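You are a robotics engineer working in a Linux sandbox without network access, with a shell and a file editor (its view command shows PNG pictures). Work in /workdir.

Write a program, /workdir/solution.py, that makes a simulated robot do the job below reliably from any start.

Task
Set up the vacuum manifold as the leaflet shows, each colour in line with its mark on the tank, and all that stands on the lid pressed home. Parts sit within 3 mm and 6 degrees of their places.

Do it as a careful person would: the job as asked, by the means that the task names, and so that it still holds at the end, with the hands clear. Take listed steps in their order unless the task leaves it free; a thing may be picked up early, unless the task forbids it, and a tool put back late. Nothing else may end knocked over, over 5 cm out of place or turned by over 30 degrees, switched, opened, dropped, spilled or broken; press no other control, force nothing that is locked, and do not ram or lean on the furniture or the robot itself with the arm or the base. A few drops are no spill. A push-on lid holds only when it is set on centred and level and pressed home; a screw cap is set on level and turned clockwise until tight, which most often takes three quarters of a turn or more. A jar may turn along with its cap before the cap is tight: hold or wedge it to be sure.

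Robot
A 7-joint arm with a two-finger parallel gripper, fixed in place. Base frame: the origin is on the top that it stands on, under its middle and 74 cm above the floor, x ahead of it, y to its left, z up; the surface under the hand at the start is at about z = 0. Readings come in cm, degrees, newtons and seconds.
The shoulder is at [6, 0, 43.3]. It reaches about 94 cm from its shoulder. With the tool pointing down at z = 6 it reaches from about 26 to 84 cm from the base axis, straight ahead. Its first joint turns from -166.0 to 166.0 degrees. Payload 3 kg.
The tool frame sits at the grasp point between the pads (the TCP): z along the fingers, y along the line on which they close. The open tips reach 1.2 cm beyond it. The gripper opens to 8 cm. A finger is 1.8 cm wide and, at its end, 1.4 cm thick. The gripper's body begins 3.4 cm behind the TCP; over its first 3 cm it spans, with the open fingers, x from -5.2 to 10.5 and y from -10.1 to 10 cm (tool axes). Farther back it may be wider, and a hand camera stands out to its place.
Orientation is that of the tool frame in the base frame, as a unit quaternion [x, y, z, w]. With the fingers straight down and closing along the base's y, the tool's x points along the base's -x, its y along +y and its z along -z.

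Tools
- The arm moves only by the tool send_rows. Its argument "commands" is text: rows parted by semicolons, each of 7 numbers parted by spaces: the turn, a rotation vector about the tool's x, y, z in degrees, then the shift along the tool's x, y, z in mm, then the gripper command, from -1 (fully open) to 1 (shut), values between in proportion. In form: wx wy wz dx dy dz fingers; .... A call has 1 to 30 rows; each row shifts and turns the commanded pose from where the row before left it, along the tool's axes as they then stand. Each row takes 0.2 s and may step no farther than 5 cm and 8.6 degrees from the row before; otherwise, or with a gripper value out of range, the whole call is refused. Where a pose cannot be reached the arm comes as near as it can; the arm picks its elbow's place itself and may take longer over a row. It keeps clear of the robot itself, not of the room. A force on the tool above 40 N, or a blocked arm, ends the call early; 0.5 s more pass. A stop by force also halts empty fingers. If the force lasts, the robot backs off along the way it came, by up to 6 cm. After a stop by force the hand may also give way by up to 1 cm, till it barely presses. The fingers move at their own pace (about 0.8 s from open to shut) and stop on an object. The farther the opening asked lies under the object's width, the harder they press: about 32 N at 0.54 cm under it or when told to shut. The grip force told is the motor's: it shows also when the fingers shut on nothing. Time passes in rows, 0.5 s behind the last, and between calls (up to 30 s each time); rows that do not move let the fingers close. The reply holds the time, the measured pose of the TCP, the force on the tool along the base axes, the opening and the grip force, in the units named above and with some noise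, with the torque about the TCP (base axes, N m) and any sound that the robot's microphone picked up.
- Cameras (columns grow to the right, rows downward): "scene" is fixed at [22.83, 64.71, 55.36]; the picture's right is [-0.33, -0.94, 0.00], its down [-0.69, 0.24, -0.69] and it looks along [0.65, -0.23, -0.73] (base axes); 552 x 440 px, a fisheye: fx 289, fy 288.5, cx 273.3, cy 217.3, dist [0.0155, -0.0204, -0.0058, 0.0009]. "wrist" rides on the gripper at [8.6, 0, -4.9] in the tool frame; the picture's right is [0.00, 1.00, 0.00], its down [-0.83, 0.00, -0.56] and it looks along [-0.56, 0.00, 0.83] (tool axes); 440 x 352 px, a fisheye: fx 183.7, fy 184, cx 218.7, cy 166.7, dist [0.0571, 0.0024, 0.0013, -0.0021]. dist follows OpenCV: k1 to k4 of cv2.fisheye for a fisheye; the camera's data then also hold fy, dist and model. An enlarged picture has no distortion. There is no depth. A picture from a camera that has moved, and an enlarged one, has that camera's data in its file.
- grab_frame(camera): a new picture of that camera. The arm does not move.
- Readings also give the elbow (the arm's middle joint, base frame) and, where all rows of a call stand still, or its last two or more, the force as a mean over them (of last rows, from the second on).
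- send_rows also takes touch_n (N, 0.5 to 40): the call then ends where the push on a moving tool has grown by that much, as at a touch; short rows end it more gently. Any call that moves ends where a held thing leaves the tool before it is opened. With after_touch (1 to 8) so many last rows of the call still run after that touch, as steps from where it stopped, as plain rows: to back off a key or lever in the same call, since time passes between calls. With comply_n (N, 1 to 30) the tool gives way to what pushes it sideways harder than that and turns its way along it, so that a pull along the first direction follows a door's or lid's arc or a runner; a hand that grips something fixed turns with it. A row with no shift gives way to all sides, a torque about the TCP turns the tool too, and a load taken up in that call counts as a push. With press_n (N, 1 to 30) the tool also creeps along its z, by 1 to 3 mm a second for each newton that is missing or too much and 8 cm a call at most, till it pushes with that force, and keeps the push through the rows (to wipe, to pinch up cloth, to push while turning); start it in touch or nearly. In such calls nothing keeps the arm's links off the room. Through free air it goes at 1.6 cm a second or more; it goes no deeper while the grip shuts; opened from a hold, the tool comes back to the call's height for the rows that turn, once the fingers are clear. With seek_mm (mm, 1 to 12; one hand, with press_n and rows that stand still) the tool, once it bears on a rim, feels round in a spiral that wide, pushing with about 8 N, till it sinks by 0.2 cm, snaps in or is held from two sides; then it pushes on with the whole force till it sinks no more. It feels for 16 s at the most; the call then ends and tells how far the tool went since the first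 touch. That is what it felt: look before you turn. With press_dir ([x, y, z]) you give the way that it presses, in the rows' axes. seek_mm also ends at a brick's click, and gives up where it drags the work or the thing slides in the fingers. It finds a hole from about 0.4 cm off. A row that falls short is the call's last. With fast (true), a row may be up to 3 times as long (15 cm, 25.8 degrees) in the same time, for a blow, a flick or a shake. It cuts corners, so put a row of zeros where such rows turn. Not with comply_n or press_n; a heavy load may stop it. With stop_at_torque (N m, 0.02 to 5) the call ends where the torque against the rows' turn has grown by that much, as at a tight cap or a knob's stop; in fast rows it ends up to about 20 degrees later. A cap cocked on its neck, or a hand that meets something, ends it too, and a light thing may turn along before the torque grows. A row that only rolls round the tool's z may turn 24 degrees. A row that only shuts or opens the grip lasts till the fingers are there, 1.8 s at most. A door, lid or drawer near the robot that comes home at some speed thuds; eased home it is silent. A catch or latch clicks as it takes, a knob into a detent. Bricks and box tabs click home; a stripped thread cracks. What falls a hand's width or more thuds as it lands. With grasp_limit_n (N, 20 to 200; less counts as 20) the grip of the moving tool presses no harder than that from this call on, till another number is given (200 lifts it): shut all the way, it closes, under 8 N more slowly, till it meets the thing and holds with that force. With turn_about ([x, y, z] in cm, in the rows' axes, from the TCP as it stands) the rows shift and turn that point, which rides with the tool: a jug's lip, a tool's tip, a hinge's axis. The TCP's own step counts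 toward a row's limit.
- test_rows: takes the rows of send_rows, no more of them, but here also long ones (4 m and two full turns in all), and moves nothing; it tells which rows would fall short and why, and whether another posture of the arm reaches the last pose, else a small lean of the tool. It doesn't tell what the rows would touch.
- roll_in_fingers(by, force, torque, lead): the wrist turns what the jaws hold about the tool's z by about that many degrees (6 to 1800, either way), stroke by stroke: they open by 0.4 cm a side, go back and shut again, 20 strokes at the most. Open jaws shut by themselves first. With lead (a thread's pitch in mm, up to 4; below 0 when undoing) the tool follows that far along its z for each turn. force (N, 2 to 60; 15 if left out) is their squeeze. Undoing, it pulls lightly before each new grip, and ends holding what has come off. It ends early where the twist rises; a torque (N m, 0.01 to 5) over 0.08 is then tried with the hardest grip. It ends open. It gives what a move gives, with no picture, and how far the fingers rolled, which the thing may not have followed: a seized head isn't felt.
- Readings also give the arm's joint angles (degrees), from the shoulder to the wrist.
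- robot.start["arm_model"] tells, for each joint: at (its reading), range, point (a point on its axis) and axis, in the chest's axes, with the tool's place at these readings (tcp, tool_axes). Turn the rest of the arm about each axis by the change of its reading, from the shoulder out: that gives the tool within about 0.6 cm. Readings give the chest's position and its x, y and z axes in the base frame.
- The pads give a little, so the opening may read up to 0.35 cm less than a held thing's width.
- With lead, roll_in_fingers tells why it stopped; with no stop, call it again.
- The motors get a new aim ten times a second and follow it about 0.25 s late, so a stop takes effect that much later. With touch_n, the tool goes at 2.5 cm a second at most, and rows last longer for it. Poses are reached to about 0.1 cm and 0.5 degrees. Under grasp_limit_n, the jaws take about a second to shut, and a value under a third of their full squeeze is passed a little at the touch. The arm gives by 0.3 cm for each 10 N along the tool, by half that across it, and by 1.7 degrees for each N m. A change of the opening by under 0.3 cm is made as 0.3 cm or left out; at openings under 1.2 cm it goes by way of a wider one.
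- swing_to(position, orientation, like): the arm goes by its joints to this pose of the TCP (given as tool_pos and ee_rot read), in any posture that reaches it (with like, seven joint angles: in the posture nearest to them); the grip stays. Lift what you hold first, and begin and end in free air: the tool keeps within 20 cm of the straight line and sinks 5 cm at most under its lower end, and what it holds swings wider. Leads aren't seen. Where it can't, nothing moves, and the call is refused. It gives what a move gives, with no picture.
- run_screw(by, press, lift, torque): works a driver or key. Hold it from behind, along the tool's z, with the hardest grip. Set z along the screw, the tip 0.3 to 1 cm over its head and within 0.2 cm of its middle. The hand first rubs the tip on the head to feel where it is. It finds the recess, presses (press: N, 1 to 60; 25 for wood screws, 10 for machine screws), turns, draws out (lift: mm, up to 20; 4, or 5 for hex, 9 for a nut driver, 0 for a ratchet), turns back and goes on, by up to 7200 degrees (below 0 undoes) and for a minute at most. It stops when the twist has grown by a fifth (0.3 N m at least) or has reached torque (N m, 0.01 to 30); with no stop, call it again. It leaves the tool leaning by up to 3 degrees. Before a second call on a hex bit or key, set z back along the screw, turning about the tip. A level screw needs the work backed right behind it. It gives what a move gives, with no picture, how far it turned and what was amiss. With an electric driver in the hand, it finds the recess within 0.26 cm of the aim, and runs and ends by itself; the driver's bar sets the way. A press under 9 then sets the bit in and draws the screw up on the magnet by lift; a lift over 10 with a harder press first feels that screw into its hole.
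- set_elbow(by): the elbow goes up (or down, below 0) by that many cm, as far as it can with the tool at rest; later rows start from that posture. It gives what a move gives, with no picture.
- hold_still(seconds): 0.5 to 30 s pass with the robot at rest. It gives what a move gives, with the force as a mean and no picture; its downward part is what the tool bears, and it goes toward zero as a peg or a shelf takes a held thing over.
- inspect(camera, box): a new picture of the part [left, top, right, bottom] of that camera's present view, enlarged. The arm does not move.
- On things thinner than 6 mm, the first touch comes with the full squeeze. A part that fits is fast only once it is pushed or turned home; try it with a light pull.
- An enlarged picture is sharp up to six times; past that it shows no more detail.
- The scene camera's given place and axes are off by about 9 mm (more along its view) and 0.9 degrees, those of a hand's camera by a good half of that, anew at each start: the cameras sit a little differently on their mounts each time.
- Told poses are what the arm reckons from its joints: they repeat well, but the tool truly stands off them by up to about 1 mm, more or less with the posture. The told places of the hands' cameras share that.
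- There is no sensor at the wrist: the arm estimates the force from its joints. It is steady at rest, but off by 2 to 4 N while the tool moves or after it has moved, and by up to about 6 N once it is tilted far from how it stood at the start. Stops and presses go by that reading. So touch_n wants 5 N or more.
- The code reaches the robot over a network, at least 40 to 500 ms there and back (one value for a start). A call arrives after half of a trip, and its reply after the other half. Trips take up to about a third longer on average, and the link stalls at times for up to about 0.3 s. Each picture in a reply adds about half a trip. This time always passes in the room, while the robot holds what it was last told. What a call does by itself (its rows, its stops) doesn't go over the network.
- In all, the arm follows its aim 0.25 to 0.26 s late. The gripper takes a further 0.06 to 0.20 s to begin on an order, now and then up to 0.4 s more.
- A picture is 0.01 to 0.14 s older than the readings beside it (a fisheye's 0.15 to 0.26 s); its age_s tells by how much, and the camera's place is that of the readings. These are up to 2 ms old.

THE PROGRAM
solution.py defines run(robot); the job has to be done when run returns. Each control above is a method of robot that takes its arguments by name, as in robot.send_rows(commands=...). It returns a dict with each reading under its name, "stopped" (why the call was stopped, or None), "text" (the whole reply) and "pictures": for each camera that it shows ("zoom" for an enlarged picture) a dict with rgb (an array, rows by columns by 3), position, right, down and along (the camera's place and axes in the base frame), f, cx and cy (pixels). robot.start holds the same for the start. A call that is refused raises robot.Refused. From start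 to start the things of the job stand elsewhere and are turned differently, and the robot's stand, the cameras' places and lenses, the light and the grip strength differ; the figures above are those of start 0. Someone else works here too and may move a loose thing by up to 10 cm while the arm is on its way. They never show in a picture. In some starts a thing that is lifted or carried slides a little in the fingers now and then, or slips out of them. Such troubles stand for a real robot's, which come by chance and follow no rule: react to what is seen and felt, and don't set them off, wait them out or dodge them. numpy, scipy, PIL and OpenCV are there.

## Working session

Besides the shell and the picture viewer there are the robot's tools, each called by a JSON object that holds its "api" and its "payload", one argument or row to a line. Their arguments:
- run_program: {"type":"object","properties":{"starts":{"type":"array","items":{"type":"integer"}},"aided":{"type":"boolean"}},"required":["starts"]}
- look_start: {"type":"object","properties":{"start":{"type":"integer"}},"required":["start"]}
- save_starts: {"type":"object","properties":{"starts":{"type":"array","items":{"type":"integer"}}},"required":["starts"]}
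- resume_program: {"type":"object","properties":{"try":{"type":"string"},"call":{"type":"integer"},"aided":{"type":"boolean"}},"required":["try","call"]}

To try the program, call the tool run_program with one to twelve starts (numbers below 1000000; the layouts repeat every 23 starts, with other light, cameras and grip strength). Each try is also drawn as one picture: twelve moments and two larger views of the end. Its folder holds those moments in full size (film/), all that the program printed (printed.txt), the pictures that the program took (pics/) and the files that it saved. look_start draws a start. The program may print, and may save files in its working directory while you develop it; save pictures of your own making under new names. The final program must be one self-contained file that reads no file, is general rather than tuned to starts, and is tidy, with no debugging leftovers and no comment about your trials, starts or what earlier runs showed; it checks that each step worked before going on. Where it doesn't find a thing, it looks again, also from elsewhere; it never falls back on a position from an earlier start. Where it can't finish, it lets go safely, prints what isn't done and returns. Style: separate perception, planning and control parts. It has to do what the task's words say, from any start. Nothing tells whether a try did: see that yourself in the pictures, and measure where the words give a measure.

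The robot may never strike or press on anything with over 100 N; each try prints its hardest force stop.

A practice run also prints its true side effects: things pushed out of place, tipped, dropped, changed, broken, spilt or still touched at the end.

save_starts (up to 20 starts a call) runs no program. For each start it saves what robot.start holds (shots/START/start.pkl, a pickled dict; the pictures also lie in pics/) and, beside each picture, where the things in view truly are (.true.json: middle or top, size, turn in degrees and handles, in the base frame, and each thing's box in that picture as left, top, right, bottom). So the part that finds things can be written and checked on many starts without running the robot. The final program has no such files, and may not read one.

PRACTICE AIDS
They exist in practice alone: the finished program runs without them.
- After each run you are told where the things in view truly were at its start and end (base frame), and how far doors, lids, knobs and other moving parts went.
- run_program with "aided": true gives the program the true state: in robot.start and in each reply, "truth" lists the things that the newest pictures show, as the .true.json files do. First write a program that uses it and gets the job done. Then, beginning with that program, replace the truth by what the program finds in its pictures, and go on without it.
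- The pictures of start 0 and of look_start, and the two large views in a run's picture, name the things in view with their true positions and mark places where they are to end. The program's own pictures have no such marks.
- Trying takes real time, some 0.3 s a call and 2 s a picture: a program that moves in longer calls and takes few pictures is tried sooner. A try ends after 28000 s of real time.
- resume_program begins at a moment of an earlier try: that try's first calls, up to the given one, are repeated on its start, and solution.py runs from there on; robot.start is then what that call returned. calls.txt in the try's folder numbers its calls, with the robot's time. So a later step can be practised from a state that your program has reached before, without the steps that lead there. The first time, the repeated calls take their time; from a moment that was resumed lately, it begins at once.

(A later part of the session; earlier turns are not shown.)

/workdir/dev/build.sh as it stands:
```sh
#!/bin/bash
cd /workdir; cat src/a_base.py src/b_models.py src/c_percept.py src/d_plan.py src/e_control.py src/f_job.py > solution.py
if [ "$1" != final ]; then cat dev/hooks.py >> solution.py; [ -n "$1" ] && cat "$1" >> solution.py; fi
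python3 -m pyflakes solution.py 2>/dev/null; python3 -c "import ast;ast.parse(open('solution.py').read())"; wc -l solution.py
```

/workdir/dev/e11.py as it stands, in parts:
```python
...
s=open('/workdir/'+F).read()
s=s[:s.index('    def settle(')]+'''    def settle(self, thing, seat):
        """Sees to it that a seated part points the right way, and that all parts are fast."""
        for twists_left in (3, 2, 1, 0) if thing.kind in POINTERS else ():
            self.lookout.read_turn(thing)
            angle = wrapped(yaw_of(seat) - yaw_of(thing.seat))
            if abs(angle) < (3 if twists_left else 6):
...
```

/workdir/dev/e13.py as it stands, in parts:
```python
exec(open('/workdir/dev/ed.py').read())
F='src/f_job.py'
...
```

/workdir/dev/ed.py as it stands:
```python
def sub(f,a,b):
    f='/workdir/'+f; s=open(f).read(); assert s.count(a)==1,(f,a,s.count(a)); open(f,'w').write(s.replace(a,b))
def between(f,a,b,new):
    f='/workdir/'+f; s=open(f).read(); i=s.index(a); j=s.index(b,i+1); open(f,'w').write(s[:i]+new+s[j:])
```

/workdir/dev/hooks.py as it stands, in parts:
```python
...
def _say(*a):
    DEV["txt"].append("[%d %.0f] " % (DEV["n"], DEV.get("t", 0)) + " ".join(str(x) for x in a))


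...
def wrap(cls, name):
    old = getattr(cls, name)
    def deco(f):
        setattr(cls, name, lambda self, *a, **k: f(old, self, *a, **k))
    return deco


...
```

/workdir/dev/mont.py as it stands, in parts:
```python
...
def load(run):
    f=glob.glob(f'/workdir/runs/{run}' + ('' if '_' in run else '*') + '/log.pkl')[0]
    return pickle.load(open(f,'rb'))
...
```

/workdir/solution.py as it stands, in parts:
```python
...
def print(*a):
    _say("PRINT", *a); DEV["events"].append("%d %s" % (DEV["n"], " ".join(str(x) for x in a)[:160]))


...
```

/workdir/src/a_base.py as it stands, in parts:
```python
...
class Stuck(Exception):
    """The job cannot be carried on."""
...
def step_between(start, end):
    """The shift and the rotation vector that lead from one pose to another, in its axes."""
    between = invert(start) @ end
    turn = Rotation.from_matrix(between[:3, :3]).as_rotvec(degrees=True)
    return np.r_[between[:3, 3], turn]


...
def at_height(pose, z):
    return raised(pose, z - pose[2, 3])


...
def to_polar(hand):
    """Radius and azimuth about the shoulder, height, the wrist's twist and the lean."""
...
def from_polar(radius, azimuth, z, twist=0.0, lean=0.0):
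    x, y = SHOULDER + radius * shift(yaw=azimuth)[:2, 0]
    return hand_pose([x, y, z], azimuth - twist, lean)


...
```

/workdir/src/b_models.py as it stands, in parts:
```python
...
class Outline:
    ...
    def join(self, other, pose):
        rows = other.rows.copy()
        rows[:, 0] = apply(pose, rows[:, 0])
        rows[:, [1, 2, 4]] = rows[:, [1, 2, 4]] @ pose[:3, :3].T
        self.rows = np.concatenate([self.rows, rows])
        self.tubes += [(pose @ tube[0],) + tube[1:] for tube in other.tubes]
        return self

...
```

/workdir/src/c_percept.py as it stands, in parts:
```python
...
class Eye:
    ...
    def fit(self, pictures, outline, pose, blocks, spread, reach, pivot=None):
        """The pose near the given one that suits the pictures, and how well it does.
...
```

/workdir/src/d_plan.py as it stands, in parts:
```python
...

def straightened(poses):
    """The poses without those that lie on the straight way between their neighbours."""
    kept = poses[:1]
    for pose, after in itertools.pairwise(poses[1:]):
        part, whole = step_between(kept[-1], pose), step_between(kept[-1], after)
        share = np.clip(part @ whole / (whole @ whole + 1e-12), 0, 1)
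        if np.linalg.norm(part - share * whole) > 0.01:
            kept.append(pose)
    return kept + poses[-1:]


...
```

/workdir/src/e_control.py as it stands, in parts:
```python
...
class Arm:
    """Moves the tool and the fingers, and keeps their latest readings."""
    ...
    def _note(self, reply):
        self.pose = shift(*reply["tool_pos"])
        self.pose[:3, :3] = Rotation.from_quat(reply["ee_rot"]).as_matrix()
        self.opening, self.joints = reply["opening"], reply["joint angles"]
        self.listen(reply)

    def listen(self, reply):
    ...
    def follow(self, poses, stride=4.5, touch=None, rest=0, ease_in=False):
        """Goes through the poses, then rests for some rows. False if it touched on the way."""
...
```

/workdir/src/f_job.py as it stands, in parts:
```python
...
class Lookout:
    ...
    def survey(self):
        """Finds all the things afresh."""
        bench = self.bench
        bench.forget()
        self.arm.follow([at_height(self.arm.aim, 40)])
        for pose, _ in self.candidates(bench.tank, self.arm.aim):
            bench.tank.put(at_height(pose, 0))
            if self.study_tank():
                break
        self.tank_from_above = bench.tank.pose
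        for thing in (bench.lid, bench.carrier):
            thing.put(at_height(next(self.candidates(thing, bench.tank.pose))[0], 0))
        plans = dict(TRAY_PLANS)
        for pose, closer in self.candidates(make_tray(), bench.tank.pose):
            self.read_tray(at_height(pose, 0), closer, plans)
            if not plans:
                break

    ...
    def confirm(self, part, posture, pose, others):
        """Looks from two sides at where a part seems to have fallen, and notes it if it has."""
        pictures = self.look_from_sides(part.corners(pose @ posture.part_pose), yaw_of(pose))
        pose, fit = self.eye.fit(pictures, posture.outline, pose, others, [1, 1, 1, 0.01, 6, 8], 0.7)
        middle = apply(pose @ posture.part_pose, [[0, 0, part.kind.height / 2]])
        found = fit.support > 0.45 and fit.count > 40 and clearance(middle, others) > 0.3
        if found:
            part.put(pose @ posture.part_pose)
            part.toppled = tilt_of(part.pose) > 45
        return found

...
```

```bash
cd /workdir; ls runs/025_start38 runs/025_start38/film; cut -c1-220 runs/025_start38/printed.txt | head -30; ls runs/025_start38/*.png; cat shots/38/pics/000_scene.json | head -c 900; grep -n "" runs/024_start38/log.txt | cut -c1-250 | head -20
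```

```text
runs/025_start38:
calls.txt
film
film.png
pics
printed.txt
solution.py

runs/025_start38/film:
00_0s.png
01_0s.png
02_0s.png
03_0s.png
04_0s.png
05_0s.png
06_3s.png
07_3s.png
08_3s.png
09_3s.png
10_3s.png
11_3s.png
[8.5, -51.9, 106.5, 113.9, 57.9, 62.9, 88.2] [ 59.1 123.8  26.7 123.6   0. ]
[14.8, -48.5, 91.2, 108.3, 50.2, 77.0, 91.5]
  refused [ 52.  70.  40.   0. -20.] True it found no way there; nothing moved
  refused [ 52.  70.  40.   0. -20.] False it found no way there; nothing moved
  refused [52. 70. 60.  0.  0.] True it found no way there; nothing moved
  refused [52. 70. 60.  0.  0.] False it found no way there; nothing moved
  refused [40. 70. 70.  0.  0.] True it found no way there; nothing moved
  refused [40. 70. 70.  0.  0.] False it found no way there; nothing moved
  refused [ 45. 100.  70.   0.   0.] True it found no way there; nothing moved
  refused [ 45. 100.  70.   0.   0.] False it found no way there; nothing moved
  refused [ 45. 125.  70.   0.   0.] True it found no way there; nothing moved
  refused [ 45. 125.  70.   0.   0.] False it found no way there; nothing moved
  refused [ 40. 125.  80.   0.  40.] True it found no way there; nothing moved
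  refused [ 40. 125.  80.   0.  40.] False it found no way there; nothing moved
  refused [ 52.  70.  40.   0. -20.] True it found no way there; nothing moved
runs/025_start38/film.png
{"position": [21.82, 50.28, 71.05], "right": [0.839, 0.5441, 0.0], "down": [0.5262, -0.8115, -0.2542], "along": [-0.1383, 0.2133, -0.9672], "f": 289.0, "cx": 273.3, "cy": 217.3, "fy": 288.5, "dist": [0.0155, -0.0204, -0.0058, 0.0009], "model": "fisheye", "age_s": 0.249}1:[3 5]       ~  ["out of reach, approached as far as the arm can: row 8 (row 8: the arm would meet the robot's body; short by 1.6 cm and 5.0 degrees)"] [-16.03, 54.85, 40.02] F [-1.3, -0.2, -0.3] op 8.02
2:[3 5] EVENT out of reach, approached as far as the arm can: row 8 (row 8: the arm  [-4.7, -76.6, 76.0, 104.1, 77.9, 106.1, 35.0]
3:[3 5] PRINT Looking again, because the arm fell short of its aim.
4:[6 8]       ~  ["out of reach, approached as far as the arm can: row 1 (row 1: the arm would meet the robot's body; short by 1.7 cm and 5.0 degrees)"] [-16.05, 54.85, 40.01] F [-1.4, 0.0, -0.1] op 8.02
5:[6 8] EVENT out of reach, approached as far as the arm can: row 1 (row 1: the arm  [-4.7, -76.7, 76.0, 104.1, 77.9, 106.1, 35.1]
6:[6 8] PRINT Looking again, because the arm fell short of its aim.
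7:[9 11]       ~  ["out of reach, approached as far as the arm can: row 1 (row 1: the arm would meet the robot's body; short by 1.7 cm and 5.0 degrees)"] [-16.05, 54.85, 40.01] F [-1.4, -0.1, -0.3] op 8.02
8:[9 11] EVENT out of reach, approached as far as the arm can: row 1 (row 1: the arm  [-4.7, -76.7, 76.0, 104.1, 77.9, 106.0, 35.1]
9:[9 11] PRINT Looking again, because the arm fell short of its aim.
10:[9 11] PRINT Stopped, because the bench could not be surveyed. Not in place: all parts.
11:[11 14] cpu 0 wall 47 snaps 0
```

View /workdir/runs/025_start38/film.png

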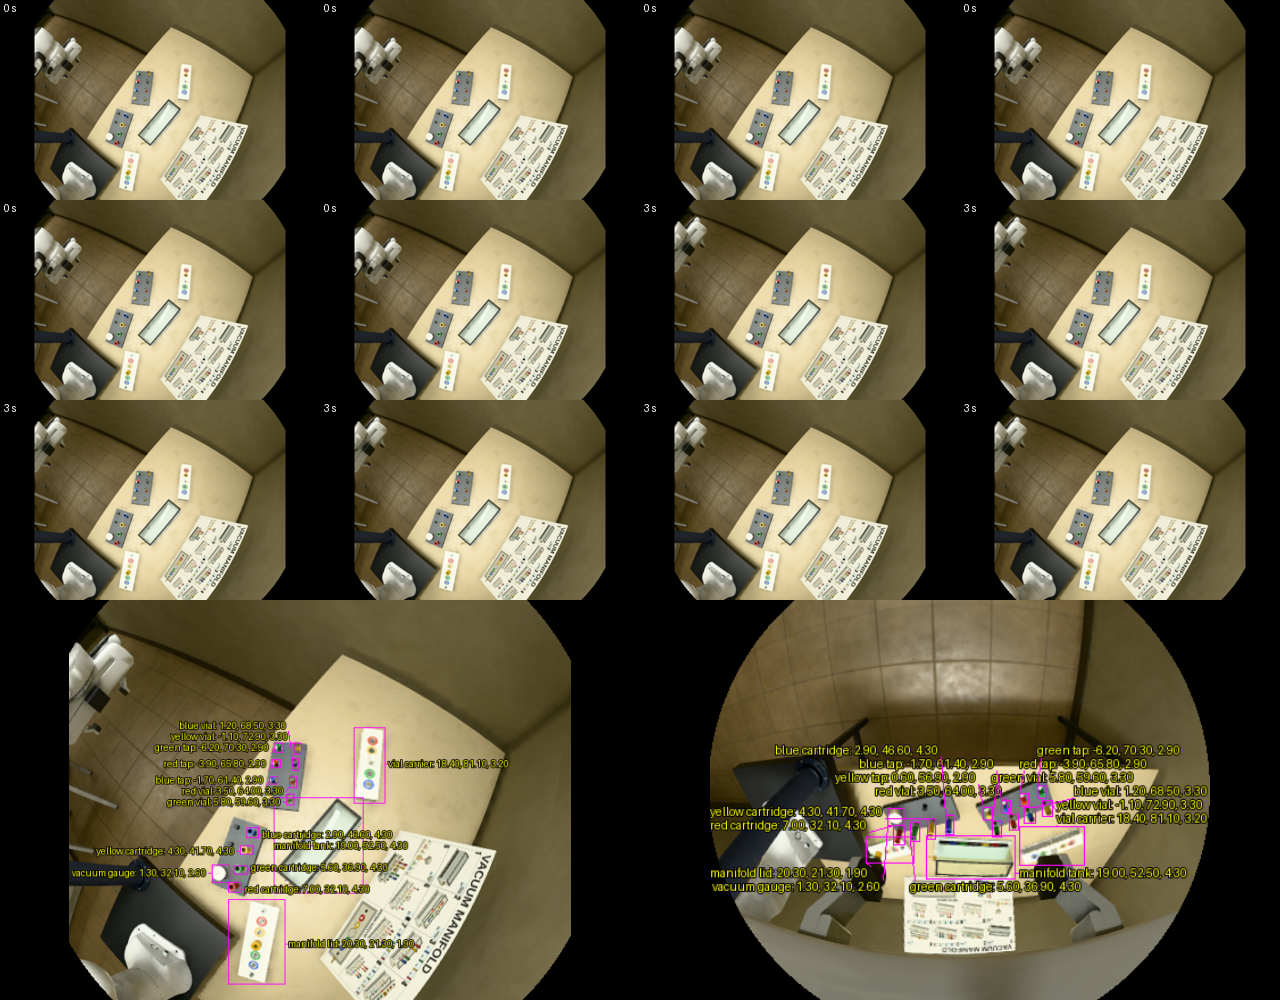

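```bash
cd /workdir; cp solution.py /tmp/sol_hooks.py; cat src/a_base.py src/b_models.py src/c_percept.py src/d_plan.py src/e_control.py > solution.py; cat >> solution.py <<'EOF'

def rows_of(poses):
    return ";".join(" ".join(f"{x:.3f}" for x in [*s[3:], *(10*s[:3]), -1]) for s in (step_between(a,b) for a,b in itertools.pairwise(poses)))

def run(robot):
    np.set_printoptions(precision=0, suppress=True)
    arm = Arm(robot)
    p = to_polar(arm.pose)
    for r, z, lean in [(50,60,0),(45,70,20),(40,80,50),(35,95,90),(25,100,100),(20,115,150),(20,70,0),(14,60,0),(30,50,0)]:
        for az in (p[1], 150):
            top = np.array([r, az, z, p[3] if lean == 0 else 0, lean])
            a = [from_polar(*s) for s in np.linspace(p, top, 8)]
            b = [from_polar(*s) for s in np.linspace(top, [r, 60, z, 0, lean], 10)[1:]]
            try:
                t = robot.test_rows(commands=rows_of(a + b))["text"]
            except robot.Refused as e:
                t = "REF " + str(e)
            print(top, " ".join(t.split())[:330])
EOF
```

```text
(no output)
```

{"api": "run_program", "payload": {
  "starts": [38]
}}

```text
start 38: the program ran to its end; ended at 2 s after 18 calls; force stops 0; side effects: none; picture: runs/026_start38/film.png
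truly, at the start (base frame, cm): manifold tank middle [19.0, 52.5, 4.3], turned -96.0 degrees; vial carrier middle [18.4, 81.1, 3.2], turned -65.0 degrees; manifold lid middle [20.3, 21.3, 1.9], turned -68.0 degrees; red vial middle [3.5, 64.0, 3.3], turned -63.0 degrees; yellow vial middle [-1.1, 72.9, 3.3], turned -63.0 degrees; green vial middle [5.8, 59.6, 3.3], turned -63.0 degrees; blue vial middle [1.2, 68.5, 3.3], turned -63.0 degrees; red tap middle [-3.9, 65.8, 2.9], turned -63.0 degrees; red cartridge middle [7.0, 32.1, 4.3], turned -74.0 degrees; yellow tap middle [0.6, 56.9, 2.9], turned -63.0 degrees; yellow cartridge middle [4.3, 41.7, 4.3], turned -74.0 degrees; green tap middle [-6.2, 70.3, 2.9], turned -63.0 degrees; green cartridge middle [5.6, 36.9, 4.3], turned -74.0 degrees; blue tap middle [-1.7, 61.4, 2.9], turned -63.0 degrees; blue cartridge middle [2.9, 46.6, 4.3], turned -74.0 degrees; black stopper middle [-2.4, 45.1, 2.3], turned -74.0 degrees
truly, at the end (base frame, cm): manifold tank middle [19.0, 52.5, 4.3], turned -96.0 degrees; vial carrier middle [18.4, 81.1, 3.2], turned -65.0 degrees; manifold lid middle [20.3, 21.3, 1.9], turned -68.0 degrees; red vial middle [3.5, 64.0, 3.3], turned -63.0 degrees; yellow vial middle [-1.1, 72.9, 3.3], turned -63.0 degrees; green vial middle [5.8, 59.6, 3.3], turned -63.0 degrees; blue vial middle [1.2, 68.5, 3.3], turned -63.0 degrees; red tap middle [-3.9, 65.8, 2.9], turned -63.0 degrees; red cartridge middle [7.0, 32.1, 4.3], turned -74.0 degrees; yellow tap middle [0.6, 56.9, 2.9], turned -63.0 degrees; yellow cartridge middle [4.3, 41.7, 4.3], turned -74.0 degrees; green tap middle [-6.2, 70.3, 2.9], turned -63.0 degrees; green cartridge middle [5.6, 36.9, 4.3], turned -74.0 degrees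; blue tap middle [-1.7, 61.4, 2.9], turned -63.0 degrees; blue cartridge middle [2.9, 46.6, 4.3], turned -74.0 degrees; black stopper middle [-2.4, 45.1, 2.3], turned -74.0 degrees
and 22.0 degrees; another posture of the arm reaches the last pose)
[ 35 150  95   0  90] would fall short: row 5, 6, 7, 8, 9, 10, 11, 12, 13, 14, 15, 16 (row 5: the arm would meet the robot's body; short by 8.8 cm and 21.0 degrees; another posture of the arm reaches the last pose)
[ 25. 124. 100.   0. 100.] would fall short: row 4, 5, 6, 7, 8, 9, 10, 11, 12, 13, 14, 15, 16 (row 4: the arm would meet the robot's body; short by 6.6 cm and 13.0 degrees; another posture of the arm reaches the last pose)
[ 25 150 100   0 100] would fall short: row 4, 5, 6, 7, 8, 9, 10, 11, 12, 13, 14, 15, 16 (row 4: the arm would meet the robot's body; short by 8.3 cm and 18.0 degrees; another posture of the arm reaches the last pose)
[ 20. 124. 115.   0. 150.] would fall short: row 4, 5, 6, 7, 8, 9, 10, 11, 12, 13, 14, 15, 16 (row 4: the arm would meet the robot's body; short by 13.6 cm and 28.0 degrees; another posture of the arm reaches the last pose)
[ 20 150 115   0 150] would fall short: row 3, 4, 5, 6, 7, 8, 9, 10, 11, 12, 13, 14, 15, 16 (row 3: the arm would meet the robot's body; short by 0.7 cm and 2.0 degrees; another posture of the arm reaches the last pose)
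[ 20. 124.  70. 124.   0.] would fall short: row 4, 5, 6, 7, 8, 9, 10, 11, 12, 13, 14, 15, 16 (row 4: the arm would meet the robot's body; short by 5.6 cm and 0.0 degrees; another posture of the arm reaches the last pose)
[ 20. 150.  70. 124.   0.] would fall short: row 4, 5, 6, 7, 8, 9, 10, 11, 12, 13, 14, 15, 16 (row 4: the arm would meet the robot's body; short by 5.3 cm and 2.0 degrees; another posture of the arm reaches the last pose)
[ 14. 124.  60. 124.   0.] would fall short: row 3, 4, 5, 6, 7, 8, 9, 10, 11, 12, 13, 14, 15, 16 (row 3: the arm would meet the robot's body; short by 0.9 cm and 0.0 degrees; another posture of the arm reaches the last pose)
[ 14. 150.  60. 124.   0.] would fall short: row 3, 4, 5, 6, 7, 8, 9, 10, 11, 12, 13, 14, 15, 16 (row 3: the arm would meet the robot's body; short by 2.0 cm and 1.0 degrees; another posture of the arm reaches the last pose)
[ 30. 124.  50. 124.   0.] would fall short: row 5, 6, 7, 8, 9, 10, 11, 12, 13, 14, 15, 16 (row 5: the arm would meet the robot's body; short by 2.8 cm and 0.0 degrees; another posture of the arm reaches the last pose)
[ 30. 150.  50. 124.   0.] would fall short: row 5, 6, 7, 8, 9, 10, 11, 12, 13, 14, 15, 16 (row 5: the arm would meet the robot's body; short by 2.0 cm and 1.0 degrees; another posture of the arm reaches the last pose)
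```

```bash
cd /workdir; cat src/a_base.py src/b_models.py src/c_percept.py src/d_plan.py src/e_control.py > solution.py; cat >> solution.py <<'EOF'

def rows_of(poses):
    return ";".join(" ".join(f"{x:.3f}" for x in [*s[3:], *(10*s[:3]), -1]) for s in (step_between(a,b) for a,b in itertools.pairwise(poses)))

def run(robot):
    np.set_printoptions(precision=0, suppress=True)
    arm = Arm(robot)
    p = to_polar(arm.pose)
    out = []
    for az in (160, 178):
      for r, z, lean in [(45,95,90),(30,110,120),(20,125,150),(10,130,175),(10,100,100),(12,85,60)]:
        for tw in (0, 90):
            back = np.array([55, az, 50, 90, 0]); top = np.array([r, az, z, tw, lean])
            a = [from_polar(*s) for s in np.linspace(p, back, 5)] + [from_polar(*s) for s in np.linspace(back, top, 11)[1:]]
            b = [from_polar(*s) for s in np.linspace(top, [r, 50, z, 0, lean], 11)[1:]]
            try:
                t = robot.test_rows(commands=rows_of(a + b))["text"]
            except robot.Refused as e:
                t = "REF " + str(e)
            out.append("%s %s" % (top, " ".join(t.split())[:330]))
    open("out.txt", "w").write("\n".join(out))
EOF
```

```text
(no output)
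```

{"api": "run_program", "payload": {
  "starts": [38],
  "aided": true
}}

```text
start 38: the program ran to its end; ended at 3 s after 24 calls; force stops 0; side effects: none; picture: runs/027_start38/film.png
truly, at the start (base frame, cm): manifold tank middle [19.0, 52.5, 4.3], turned -96.0 degrees; vial carrier middle [18.4, 81.1, 3.2], turned -65.0 degrees; manifold lid middle [20.3, 21.3, 1.9], turned -68.0 degrees; red vial middle [3.5, 64.0, 3.3], turned -63.0 degrees; yellow vial middle [-1.1, 72.9, 3.3], turned -63.0 degrees; green vial middle [5.8, 59.6, 3.3], turned -63.0 degrees; blue vial middle [1.2, 68.5, 3.3], turned -63.0 degrees; red tap middle [-3.9, 65.8, 2.9], turned -63.0 degrees; red cartridge middle [7.0, 32.1, 4.3], turned -74.0 degrees; yellow tap middle [0.6, 56.9, 2.9], turned -63.0 degrees; yellow cartridge middle [4.3, 41.7, 4.3], turned -74.0 degrees; green tap middle [-6.2, 70.3, 2.9], turned -63.0 degrees; green cartridge middle [5.6, 36.9, 4.3], turned -74.0 degrees; blue tap middle [-1.7, 61.4, 2.9], turned -63.0 degrees; blue cartridge middle [2.9, 46.6, 4.3], turned -74.0 degrees; black stopper middle [-2.4, 45.1, 2.3], turned -74.0 degrees
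truly, at the end (base frame, cm): manifold tank middle [19.0, 52.5, 4.3], turned -96.0 degrees; vial carrier middle [18.4, 81.1, 3.2], turned -65.0 degrees; manifold lid middle [20.3, 21.3, 1.9], turned -68.0 degrees; red vial middle [3.5, 64.0, 3.3], turned -63.0 degrees; yellow vial middle [-1.1, 72.9, 3.3], turned -63.0 degrees; green vial middle [5.8, 59.6, 3.3], turned -63.0 degrees; blue vial middle [1.2, 68.5, 3.3], turned -63.0 degrees; red tap middle [-3.9, 65.8, 2.9], turned -63.0 degrees; red cartridge middle [7.0, 32.1, 4.3], turned -74.0 degrees; yellow tap middle [0.6, 56.9, 2.9], turned -63.0 degrees; yellow cartridge middle [4.3, 41.7, 4.3], turned -74.0 degrees; green tap middle [-6.2, 70.3, 2.9], turned -63.0 degrees; green cartridge middle [5.6, 36.9, 4.3], turned -74.0 degrees; blue tap middle [-1.7, 61.4, 2.9], turned -63.0 degrees; blue cartridge middle [2.9, 46.6, 4.3], turned -74.0 degrees; black stopper middle [-2.4, 45.1, 2.3], turned -74.0 degrees
```

```bash
cd /workdir; sed 's/would fall short: //; s/another posture of the arm reaches the last pose/AP/' runs/027_start38/out.txt | cut -c1-220
```

```text
[ 45 160  95   0  90] row 15, 16, 17, 18, 19, 20, 21, 22, 23, 24 (row 15: the arm would meet the robot's body; short by 6.6 cm and 9.0 degrees; AP)
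[ 45 160  95  90  90] row 17, 18, 19, 20, 21, 22, 23, 24 (row 17: the arm would meet the robot's body; short by 7.5 cm and 2.0 degrees; AP)
[ 30 160 110   0 120] row 12, 13, 14, 15, 16, 17, 18, 19, 20, 21, 22, 23, 24 (row 12: the arm would meet the robot's body; short by 5.0 cm and 11.0 degrees; AP)
[ 30 160 110  90 120] row 17, 18, 19, 20, 21, 22, 23, 24 (row 17: the arm would meet the robot's body; short by 2.5 cm and 1.0 degrees; AP)
[ 20 160 125   0 150] every row is in reach
[ 20 160 125  90 150] every row is in reach
[ 10 160 130   0 175] row 14, 15, 16, 17, 18, 19, 20, 21, 22, 23, 24 (row 14: joint 5 at its end (1 is at the shoulder); short by 5.9 cm and 13.0 degrees; no clear posture reaches the last pose from here; it does with th
[ 10 160 130  90 175] row 18, 19, 20, 21, 22, 23, 24 (row 18: joint 6 at its end (1 is at the shoulder); short by 0.9 cm and 1.0 degrees; no clear posture reaches the last pose from here; it does with the tool turned by 
[ 10 160 100   0 100] every row is in reach
[ 10 160 100  90 100] every row is in reach
[ 12 160  85   0  60] row 9, 10, 11, 12, 13, 14, 15, 16, 17, 18, 19, 20, 21, 22, 23, 24 (row 9: the arm would meet the robot's body; short by 4.0 cm and 7.0 degrees; AP)
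[ 12 160  85  90  60] every row is in reach
[ 45 178  95   0  90] row 16, 17, 18, 19, 20, 21, 22, 23, 24 (row 16: the arm would meet the robot's body; short by 4.0 cm and 5.0 degrees; AP)
[ 45 178  95  90  90] row 17, 18, 19, 20, 21, 22, 23, 24 (row 17: the arm would meet the robot's body; short by 1.0 cm and 0.0 degrees; AP)
[ 30 178 110   0 120] every row is in reach
[ 30 178 110  90 120] row 18, 19, 20, 21, 22, 23, 24 (row 18: the arm would meet the robot's body; short by 1.1 cm and 1.0 degrees; AP)
[ 20 178 125   0 150] every row is in reach
[ 20 178 125  90 150] every row is in reach
[ 10 178 130   0 175] row 14, 15, 16, 17, 18, 19, 20, 21, 22, 23, 24 (row 14: joint 5 at its end (1 is at the shoulder); short by 5.9 cm and 13.0 degrees; no clear posture reaches the last pose from here; it does with th
[ 10 178 130  90 175] row 18, 19, 20, 21, 22, 23, 24 (row 18: joint 6 at its end (1 is at the shoulder); short by 0.9 cm and 1.0 degrees; no clear posture reaches the last pose from here; it does with the tool turned by 
[ 10 178 100   0 100] every row is in reach
[ 10 178 100  90 100] every row is in reach
[ 12 178  85   0  60] every row is in reach
[ 12 178  85  90  60] every row is in reach
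```

```bash
cd /workdir; cat > /tmp/e.py <<'EOF'
exec(open('/workdir/dev/ed.py').read())
sub('src/d_plan.py', '''def straightened(poses):''', '''def way_round_mast(hand, elbow):
    """If the arm lies behind the stand's mast: poses that fold it up and bring it round."""
    start = to_polar(hand)
    if start[1] < 100 or elbow[0] > -10:
        return []
    stops = [start, (55, 172, 50, 90, 0), (12, 175, 90, 45, 75), (12, 70, 90, 0, 75),
             (46, 70, 50, 0, 0)]
    return [from_polar(*stop) for first, second in itertools.pairwise(stops)
            for stop in np.linspace(first, second, 16)[1:]]


def straightened(poses):''')
sub('src/e_control.py', '''        self.opening, self.joints = reply["opening"], reply["joint angles"]
''', '''        self.opening, self.joints = reply["opening"], reply["joint angles"]
        self.elbow = reply["elbow"]
''')
sub('src/f_job.py', '''        self.arm.follow([at_height(self.arm.aim, 40)])
        for pose''', '''        self.arm.follow(way_round_mast(self.arm.aim, self.arm.elbow)
                        or [at_height(self.arm.aim, 40)])
        for pose''')
EOF
python3 /tmp/e.py; cat > /tmp/x.py <<'EOF'

@wrap(Job, "carry_out")
def _(old, self, *a):
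    raise Stuck("enough")
@wrap(Arm, "follow")
def _(old, self, *a, **k):
    r = old(self, *a, **k); _say("follow", to_polar(self.pose), self.joints, self.elbow); return r
EOF
dev/build.sh /tmp/x.py
```

```text
2041 solution.py
```

{"api": "run_program", "payload": {
  "starts": [38,222,219],
  "aided": true
}}

```text
start 38: the program ran to its end; ended at 42 s after 23 calls; force stops 0; side effects: none; picture: runs/028_start38/film.png
truly, at the start (base frame, cm): manifold tank middle [19.0, 52.5, 4.3], turned -96.0 degrees; vial carrier middle [18.4, 81.1, 3.2], turned -65.0 degrees; manifold lid middle [20.3, 21.3, 1.9], turned -68.0 degrees; red vial middle [3.5, 64.0, 3.3], turned -63.0 degrees; yellow vial middle [-1.1, 72.9, 3.3], turned -63.0 degrees; green vial middle [5.8, 59.6, 3.3], turned -63.0 degrees; blue vial middle [1.2, 68.5, 3.3], turned -63.0 degrees; red tap middle [-3.9, 65.8, 2.9], turned -63.0 degrees; red cartridge middle [7.0, 32.1, 4.3], turned -74.0 degrees; yellow tap middle [0.6, 56.9, 2.9], turned -63.0 degrees; yellow cartridge middle [4.3, 41.7, 4.3], turned -74.0 degrees; green tap middle [-6.2, 70.3, 2.9], turned -63.0 degrees; green cartridge middle [5.6, 36.9, 4.3], turned -74.0 degrees; blue tap middle [-1.7, 61.4, 2.9], turned -63.0 degrees; blue cartridge middle [2.9, 46.6, 4.3], turned -74.0 degrees; black stopper middle [-2.4, 45.1, 2.3], turned -74.0 degrees
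truly, at the end (base frame, cm): manifold tank middle [19.0, 52.5, 4.3], turned -96.0 degrees; vial carrier middle [18.4, 81.1, 3.2], turned -65.0 degrees; manifold lid middle [20.3, 21.3, 1.9], turned -68.0 degrees; red vial middle [3.5, 64.0, 3.3], turned -63.0 degrees; yellow vial middle [-1.1, 72.9, 3.3], turned -63.0 degrees; green vial middle [5.8, 59.6, 3.3], turned -63.0 degrees; blue vial middle [1.2, 68.5, 3.3], turned -63.0 degrees; red tap middle [-3.9, 65.8, 2.9], turned -63.0 degrees; red cartridge middle [7.0, 32.1, 4.3], turned -74.0 degrees; yellow tap middle [0.6, 56.9, 2.9], turned -63.0 degrees; yellow cartridge middle [4.3, 41.7, 4.3], turned -74.0 degrees; green tap middle [-6.2, 70.3, 2.9], turned -63.0 degrees; green cartridge middle [5.6, 36.9, 4.3], turned -74.0 degrees; blue tap middle [-1.7, 61.4, 2.9], turned -63.0 degrees; blue cartridge middle [2.9, 46.6, 4.3], turned -74.0 degrees; black stopper middle [-2.4, 45.1, 2.3], turned -74.0 degrees
snaps 0 events 1

start 222: the program ran to its end; ended at 47 s after 23 calls; force stops 0; side effects: none; picture: runs/028_start222/film.png
truly, at the start (base frame, cm): manifold tank middle [19.0, 52.5, 4.3], turned -96.0 degrees; vial carrier middle [18.4, 81.1, 3.2], turned -65.0 degrees; manifold lid middle [20.3, 21.3, 1.9], turned -68.0 degrees; red vial middle [3.5, 64.0, 3.3], turned -63.0 degrees; yellow vial middle [-1.1, 72.9, 3.3], turned -63.0 degrees; green vial middle [5.8, 59.6, 3.3], turned -63.0 degrees; blue vial middle [1.2, 68.5, 3.3], turned -63.0 degrees; red tap middle [-3.9, 65.8, 2.9], turned -63.0 degrees; red cartridge middle [7.0, 32.1, 4.3], turned -74.0 degrees; yellow tap middle [0.6, 56.9, 2.9], turned -63.0 degrees; yellow cartridge middle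 [4.3, 41.7, 4.3], turned -74.0 degrees; green tap middle [-6.2, 70.3, 2.9], turned -63.0 degrees; green cartridge middle [5.6, 36.9, 4.3], turned -74.0 degrees; blue tap middle [-1.7, 61.4, 2.9], turned -63.0 degrees; blue cartridge middle [2.9, 46.6, 4.3], turned -74.0 degrees; vacuum gauge middle [1.3, 32.1, 2.6], turned -74.0 degrees
truly, at the end (base frame, cm): manifold tank middle [19.0, 52.5, 4.3], turned -96.0 degrees; vial carrier middle [18.4, 81.1, 3.2], turned -65.0 degrees; manifold lid middle [20.3, 21.3, 1.9], turned -68.0 degrees; red vial middle [3.5, 64.0, 3.3], turned -63.0 degrees; yellow vial middle [-1.1, 72.9, 3.3], turned -63.0 degrees; green vial middle [5.8, 59.6, 3.3], turned -63.0 degrees; blue vial middle [1.2, 68.5, 3.3], turned -63.0 degrees; red tap middle [-3.9, 65.8, 2.9], turned -63.0 degrees; red cartridge middle [7.0, 32.1, 4.3], turned -74.0 degrees; yellow tap middle [0.6, 56.9, 2.9], turned -63.0 degrees; yellow cartridge middle [4.3, 41.7, 4.3], turned -74.0 degrees; green tap middle [-6.2, 70.3, 2.9], turned -63.0 degrees; green cartridge middle [5.6, 36.9, 4.3], turned -74.0 degrees; blue tap middle [-1.7, 61.4, 2.9], turned -63.0 degrees; blue cartridge middle [2.9, 46.6, 4.3], turned -74.0 degrees; black stopper middle [-2.4, 45.1, 2.3], turned -74.0 degrees
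snaps 0 events 1

start 219: the program ran to its end; ended at 33 s after 22 calls; force stops 0; side effects: none; picture: runs/028_start219/film.png
truly, at the start (base frame, cm): manifold tank middle [24.1, -49.3, 4.3], turned 119.0 degrees; vial carrier middle [41.0, -71.5, 3.2], turned 160.0 degrees; manifold lid middle [3.3, -27.4, 1.9], turned 116.0 degrees; red vial middle [42.1, -44.4, 3.3], turned 137.0 degrees; yellow vial middle [49.4, -51.3, 3.3], turned 137.0 degrees; green vial middle [38.4, -41.0, 3.3], turned 137.0 degrees; blue vial middle [45.7, -47.8, 3.3], turned 137.0 degrees; red cartridge middle [15.8, -21.9, 4.3], turned 134.0 degrees; yellow tap middle [42.4, -36.8, 2.9], turned 137.0 degrees; yellow cartridge middle [22.8, -29.0, 4.3], turned 134.0 degrees; green cartridge middle [19.3, -25.5, 4.3], turned 134.0 degrees; blue cartridge middle [26.3, -32.6, 4.3], turned 134.0 degrees; vacuum gauge middle [20.8, -19.1, 2.6], turned 134.0 degrees; leaflet middle [6.9, -65.9, 13.3], turned 134.0 degrees; dial middle [-26.5, -42.1, 4.8], turned to 0.0 degrees (shut 0.0, open 355.0); kitchen timer middle [-26.5, -42.1, 1.7], turned 120.0 degrees
truly, at the end (base frame, cm): manifold tank middle [24.1, -49.3, 4.3], turned 119.0 degrees; vial carrier middle [41.0, -71.5, 3.2], turned 160.0 degrees; manifold lid middle [3.3, -27.4, 1.9], turned 116.0 degrees; red vial middle [42.1, -44.4, 3.3], turned 137.0 degrees; yellow vial middle [49.4, -51.3, 3.3], turned 137.0 degrees; green vial middle [38.4, -41.0, 3.3], turned 137.0 degrees; blue vial middle [45.7, -47.8, 3.3], turned 137.0 degrees; red tap middle [49.7, -43.6, 2.9], turned 137.0 degrees; red cartridge middle [15.8, -21.9, 4.3], turned 134.0 degrees; yellow tap middle [42.4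, -36.8, 2.9], turned 137.0 degrees; yellow cartridge middle [22.8, -29.0, 4.3], turned 134.0 degrees; green tap middle [53.3, -47.1, 2.9], turned 137.0 degrees; green cartridge middle [19.3, -25.5, 4.3], turned 134.0 degrees; blue tap middle [46.1, -40.2, 2.9], turned 137.0 degrees; blue cartridge middle [26.3, -32.6, 4.3], turned 134.0 degrees; black stopper middle [30.3, -28.7, 2.3], turned 134.0 degrees
truly, parts that move: dial turns from 0 (shut) to 355 (open) degrees: 0 at the start, 0 to 0 on the way, 0 at the end
snaps 0 events 1
```

```bash
cd /workdir; for r in runs/028_*; do echo == $r; grep -v "fit " $r/log.txt | cut -c1-200 | head -14; tail -8 $r/log.txt | cut -c1-150; done
```

```text
== runs/028_start219
[1 1] follow [  53.35 -105.75   40.06 -105.75    0.  ] [-104.0, -0.6, -1.8, 124.0, 0.0, 56.5, -105.8] [3.81, -7.6, 75.01]
[2 5] follow [ 53.32 -92.02  39.99   0.03 -19.87] [-96.6, 11.2, 4.9, 106.1, -0.9, 82.7, 0.7] [5.1, -14.2, 72.71]
[5 9] follow [ 53.26 -69.53  27.06  -9.43  -0.21] [-82.7, 11.4, 13.1, 130.4, -4.0, 38.8, -6.6] [9.6, -13.79, 72.7]
[7 13] follow [ 51.04 -64.63  26.94  65.32   0.1 ] [-70.9, 8.0, 6.2, 135.3, -1.5, 36.5, 66.4] [10.91, -11.61, 73.39]
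[9 18] follow [ 52.55 -74.92  26.92 -84.68   0.11] [-94.5, 10.9, 19.4, 132.0, -5.7, 37.9, -80.7] [7.71, -13.79, 72.89]
[10 18] calibrate True [ 0.27 -0.02  0.42 -0.04 -0.4   0.27] [ 24.66 -50.19   0.  ] -60.54697113803482
[11 20] SWING [-94.5, 10.9, 19.4, 132.0, -5.7, 37.9, -80.7] [-74.6, 10.3, -0.3, 132.1, 0.3, 37.7, -85.0] [-0.02  0.01 -0.06] None
[12 24] follow [ 53.6  -69.58  40.06  -0.27 -19.88] [-64.1, 11.5, -5.9, 105.5, 0.9, 82.8, -1.0] [11.5, -13.31, 72.61]
[15 27] follow [ 53.52 -69.61  39.98   0.22 -19.77] [-64.1, 11.5, -6.0, 105.8, 1.0, 82.7, -0.7] [11.5, -13.31, 72.61]
[18 30] follow [ 53.51 -69.58  40.01   0.19 -20.22] [-64.1, 11.7, -6.0, 105.4, 1.2, 83.2, -0.8] [11.5, -13.4, 72.58]
[21 30] PRINT Stopped, because enough. Not in place: carrier, red vial, yellow vial, green vial, blue vial, lid, gauge, stopper, stopper, red tap, yellow tap, green tap, blue tap, red cartridge, yello
[22 33] follow [ 53.51 -69.66  34.02   0.12 -20.22] [-63.7, 15.2, -6.4, 109.8, 1.7, 75.4, -1.2] [12.3, -14.9, 71.71]
[22 33] END tank [ 24.66 -50.19   0.  ] 119.5
[22 33] END carrier [ 41.1  -71.57   0.  ] 160.4
[21 30] PRINT Stopped, because enough. Not in place: carrier, red vial, yellow vial, green vial, blue vial, lid, gauge, stopper, stopper, red tap, yel
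[22 33] follow [ 53.51 -69.66  34.02   0.12 -20.22] [-63.7, 15.2, -6.4, 109.8, 1.7, 75.4, -1.2] [12.3, -14.9, 71.71]
[22 33] END tank [ 24.66 -50.19   0.  ] 119.5
[22 33] END carrier [ 41.1  -71.57   0.  ] 160.4
[22 33] END lid [  3.33 -27.41   0.  ] 116.3
[22 33] END cartridge tray [ 23.08 -25.31  -0.  ] 134.5
[22 33] END vial tray [ 45.84 -44.11   0.14] 136.8
[22 33] cpu 3 wall 63 snaps 0
== runs/028_start222
[2 13] follow [46.   69.97 49.88 -0.08 -0.06] [106.1, -21.1, -32.1, 127.3, -11.4, 71.2, 9.4] [11.59, -3.5, 75.3]
[3 15] SWING [106.1, -21.1, -32.1, 127.3, -11.4, 71.2, 9.4] [67.7, -17.5, 2.1, 127.2, 0.8, 70.6, -0.7] [-0.01 -0.02 -0.03] None
[4 17] follow [ 46.08  69.96  40.06  -0.14 -19.74] [66.7, -1.2, 3.2, 122.0, -0.1, 78.9, -0.1] [8.6, 7.09, 75.1]
[7 22] follow [55.37 75.95 26.99 -7.15 -0.09] [68.5, 14.2, 7.5, 126.1, -2.7, 39.9, -5.3] [10.79, 15.0, 71.9]
[9 26] follow [53.22 80.85 26.99 67.75  0.13] [78.0, 11.1, 2.8, 130.8, -1.0, 38.1, 68.4] [8.5, 13.91, 72.71]
[11 32] follow [ 54.44  70.88  26.99 -82.18   0.11] [60.1, 13.0, 10.8, 128.1, -3.7, 39.2, -79.6] [12.11, 13.79, 72.29]
[12 32] calibrate True [ 0.33 -0.07 -0.44  0.19 -0.29 -0.45] [19.11 53.48 -0.  ] 83.52420621441692
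[13 36] follow [ 55.07  76.24  40.    -0.02 -19.75] [69.2, 14.2, 7.8, 102.0, -1.8, 83.8, 1.4] [10.51, 15.11, 71.91]
[16 40] follow [ 55.08  76.24  39.93  -0.04 -20.28] [69.1, 14.5, 7.9, 101.7, -1.6, 84.1, 1.2] [10.59, 15.21, 71.79]
[19 43] follow [ 55.07  76.23  40.    -0.05 -20.28] [69.1, 14.5, 7.9, 101.6, -1.6, 84.2, 1.2] [10.6, 15.2, 71.9]
[22 43] PRINT Stopped, because enough. Not in place: carrier, red vial, yellow vial, green vial, blue vial, lid, gauge, stopper, stopper, red tap, yellow tap, green tap, blue tap, red cartridge, yello
[23 47] follow [ 55.09  76.18  34.02   0.   -19.92] [68.8, 17.6, 8.2, 106.3, -2.5, 76.2, 1.9] [11.19, 16.61, 70.89]
[23 47] END tank [19.11 53.48 -0.  ] -96.5
[23 47] END carrier [18.37 81.04  0.  ] -65.3
[22 43] PRINT Stopped, because enough. Not in place: carrier, red vial, yellow vial, green vial, blue vial, lid, gauge, stopper, stopper, red tap, yel
[23 47] follow [ 55.09  76.18  34.02   0.   -19.92] [68.8, 17.6, 8.2, 106.3, -2.5, 76.2, 1.9] [11.19, 16.61, 70.89]
[23 47] END tank [19.11 53.48 -0.  ] -96.5
[23 47] END carrier [18.37 81.04  0.  ] -65.3
[23 47] END lid [20.3  21.26  0.  ] -67.9
[23 47] END vial tray [-0.18 65.    0.1 ] -62.9
[23 47] END cartridge tray [ 2.26 38.6   0.06] -74.2
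[23 47] cpu 3 wall 84 snaps 0
== runs/028_start38
[2 13] follow [46.04 70.13 49.88  0.08 -0.32] [106.5, -20.9, -32.2, 127.0, -11.5, 71.5, 9.6] [11.6, -3.31, 75.29]
[3 15] SWING [106.5, -20.9, -32.2, 127.0, -11.5, 71.5, 9.6] [68.3, -17.7, 1.5, 127.5, 0.7, 70.2, -0.6] [-0.04 -0.01 -0.03] None
[4 17] follow [ 45.95  69.9   39.99  -0.22 -19.96] [67.3, -1.3, 2.7, 122.1, -0.3, 79.1, 0.1] [8.5, 7.11, 75.1]
[7 20] follow [55.25 76.22 27.01 -7.94  0.06] [69.0, 14.0, 7.2, 126.4, -2.1, 39.8, -6.6] [10.61, 14.91, 71.98]
[9 24] follow [53.03 81.05 26.96 66.57  0.2 ] [78.5, 10.9, 2.5, 130.9, -1.3, 38.4, 67.5] [8.41, 13.89, 72.8]
[11 29] follow [ 54.4   71.06  27.04 -83.18   0.  ] [58.2, 13.0, 12.9, 128.2, -4.6, 39.2, -79.9] [12.3, 13.71, 72.3]
[12 29] calibrate True [ 0.06 -0.18 -0.29 -0.24 -0.12  0.97] [19.19 53.55  0.  ] 83.37670180594611
[13 34] follow [ 55.08  76.11  39.97  -0.12 -19.93] [70.5, 14.3, 6.2, 101.9, -1.3, 83.8, 0.9] [10.39, 15.11, 71.9]
[16 36] follow [ 55.16  76.22  40.05  -0.02 -19.93] [70.5, 14.4, 6.3, 101.6, -1.3, 84.0, 1.0] [10.4, 15.2, 71.89]
[19 39] follow [ 55.14  76.24  39.94   0.   -19.93] [70.5, 14.4, 6.3, 101.7, -1.3, 83.9, 1.0] [10.4, 15.2, 71.89]
[22 39] PRINT Stopped, because enough. Not in place: carrier, red vial, yellow vial, green vial, blue vial, lid, gauge, stopper, stopper, red tap, yellow tap, green tap, blue tap, red cartridge, yello
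[23 42] follow [ 55.17  76.19  34.04  -0.05 -19.93] [70.1, 17.7, 6.7, 106.1, -1.9, 76.3, 1.3] [11.01, 16.68, 70.91]
[23 42] END tank [19.19 53.55  0.  ] -96.6
[23 42] END carrier [18.59 81.15  0.  ] -65.4
[22 39] PRINT Stopped, because enough. Not in place: carrier, red vial, yellow vial, green vial, blue vial, lid, gauge, stopper, stopper, red tap, yel
[23 42] follow [ 55.17  76.19  34.04  -0.05 -19.93] [70.1, 17.7, 6.7, 106.1, -1.9, 76.3, 1.3] [11.01, 16.68, 70.91]
[23 42] END tank [19.19 53.55  0.  ] -96.6
[23 42] END carrier [18.59 81.15  0.  ] -65.4
[23 42] END lid [20.33 21.37  0.  ] -68.1
[23 42] END vial tray [-0.01 65.1   0.03] -63.1
[23 42] END cartridge tray [ 2.35 38.69  0.03] -74.4
[23 42] cpu 3 wall 76 snaps 0
```

```bash
cd /workdir; cat > /tmp/s.py <<'EOF'
import json,glob,numpy as np,collections
S=collections.defaultdict(set)
for d in glob.glob('/workdir/shots/*'):
    s=int(d.split('/')[-1]); T=[]
    for f in glob.glob(d+'/pics/*.true.json'):
        j=json.load(open(f)); T+= j['things'] if isinstance(j,dict) else j
    tk=[t for t in T if 'tank' in t['name']]
    if not tk: continue
    c=np.array(tk[0]['centre']); a=np.radians(tk[0]['yaw']); R=np.array([[np.cos(a),np.sin(a)],[-np.sin(a),np.cos(a)]])
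    for t in T:
        if any(k in t['name'] for k in ('manifold','vial','tap','cartridge','stopper','gauge','leaflet','tray')): continue
        p=np.array(t.get('centre',t.get('top'))); S[s%23].add((t['name'],*np.round(R@(p-c)[:2]).astype(int).tolist(), round(2*p[2])))
for k in sorted(S): print(k, sorted(S[k]))
EOF
python3 /tmp/s.py | cut -c1-250; dev/build.sh final; awk 'length>100{print FILENAME": "FNR": "length}' src/*.py; python3 -m pyflakes solution.py; python3 - <<'EOF'
import re,ast
s=open('/workdir/solution.py').read()
t=ast.parse(s)
names=set()
for n in ast.walk(t):
    if isinstance(n,(ast.FunctionDef,ast.ClassDef)): names.add(n.name)
for n in t.body:
    if isinstance(n,ast.Assign):
        for x in ast.walk(n.targets[0]):
            if isinstance(x,ast.Name): names.add(x.id)
for n in ast.walk(t):
    if isinstance(n,ast.Attribute) and isinstance(n.ctx,ast.Store): names.add(n.attr)
print([n for n in names if len(re.findall(r'\b'+n+r'\b',s))<2])
EOF
```

```text
12 [('dial', 31, 41, 10), ('kitchen timer', 31, 41, 3)]
1849 solution.py
src/f_job.py: 186: 101
[]
python3.13: No module named pyflakes
```

```bash
cd /workdir; cat > /tmp/e.py <<'EOF'
exec(open('/workdir/dev/ed.py').read())
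sub('src/f_job.py', '''        pose, fit = self.eye.fit(pictures, posture.outline, pose, others, [1, 1, 1, 0.01, 6, 8], 0.7)
''', '''        pose, fit = self.eye.fit(pictures, posture.outline, pose, others,
                                 [1, 1, 1, 0.01, 6, 8], 0.7)
''')
EOF
python3 /tmp/e.py; dev/build.sh; cp -r src src_old6
```

```text
2035 solution.py
```

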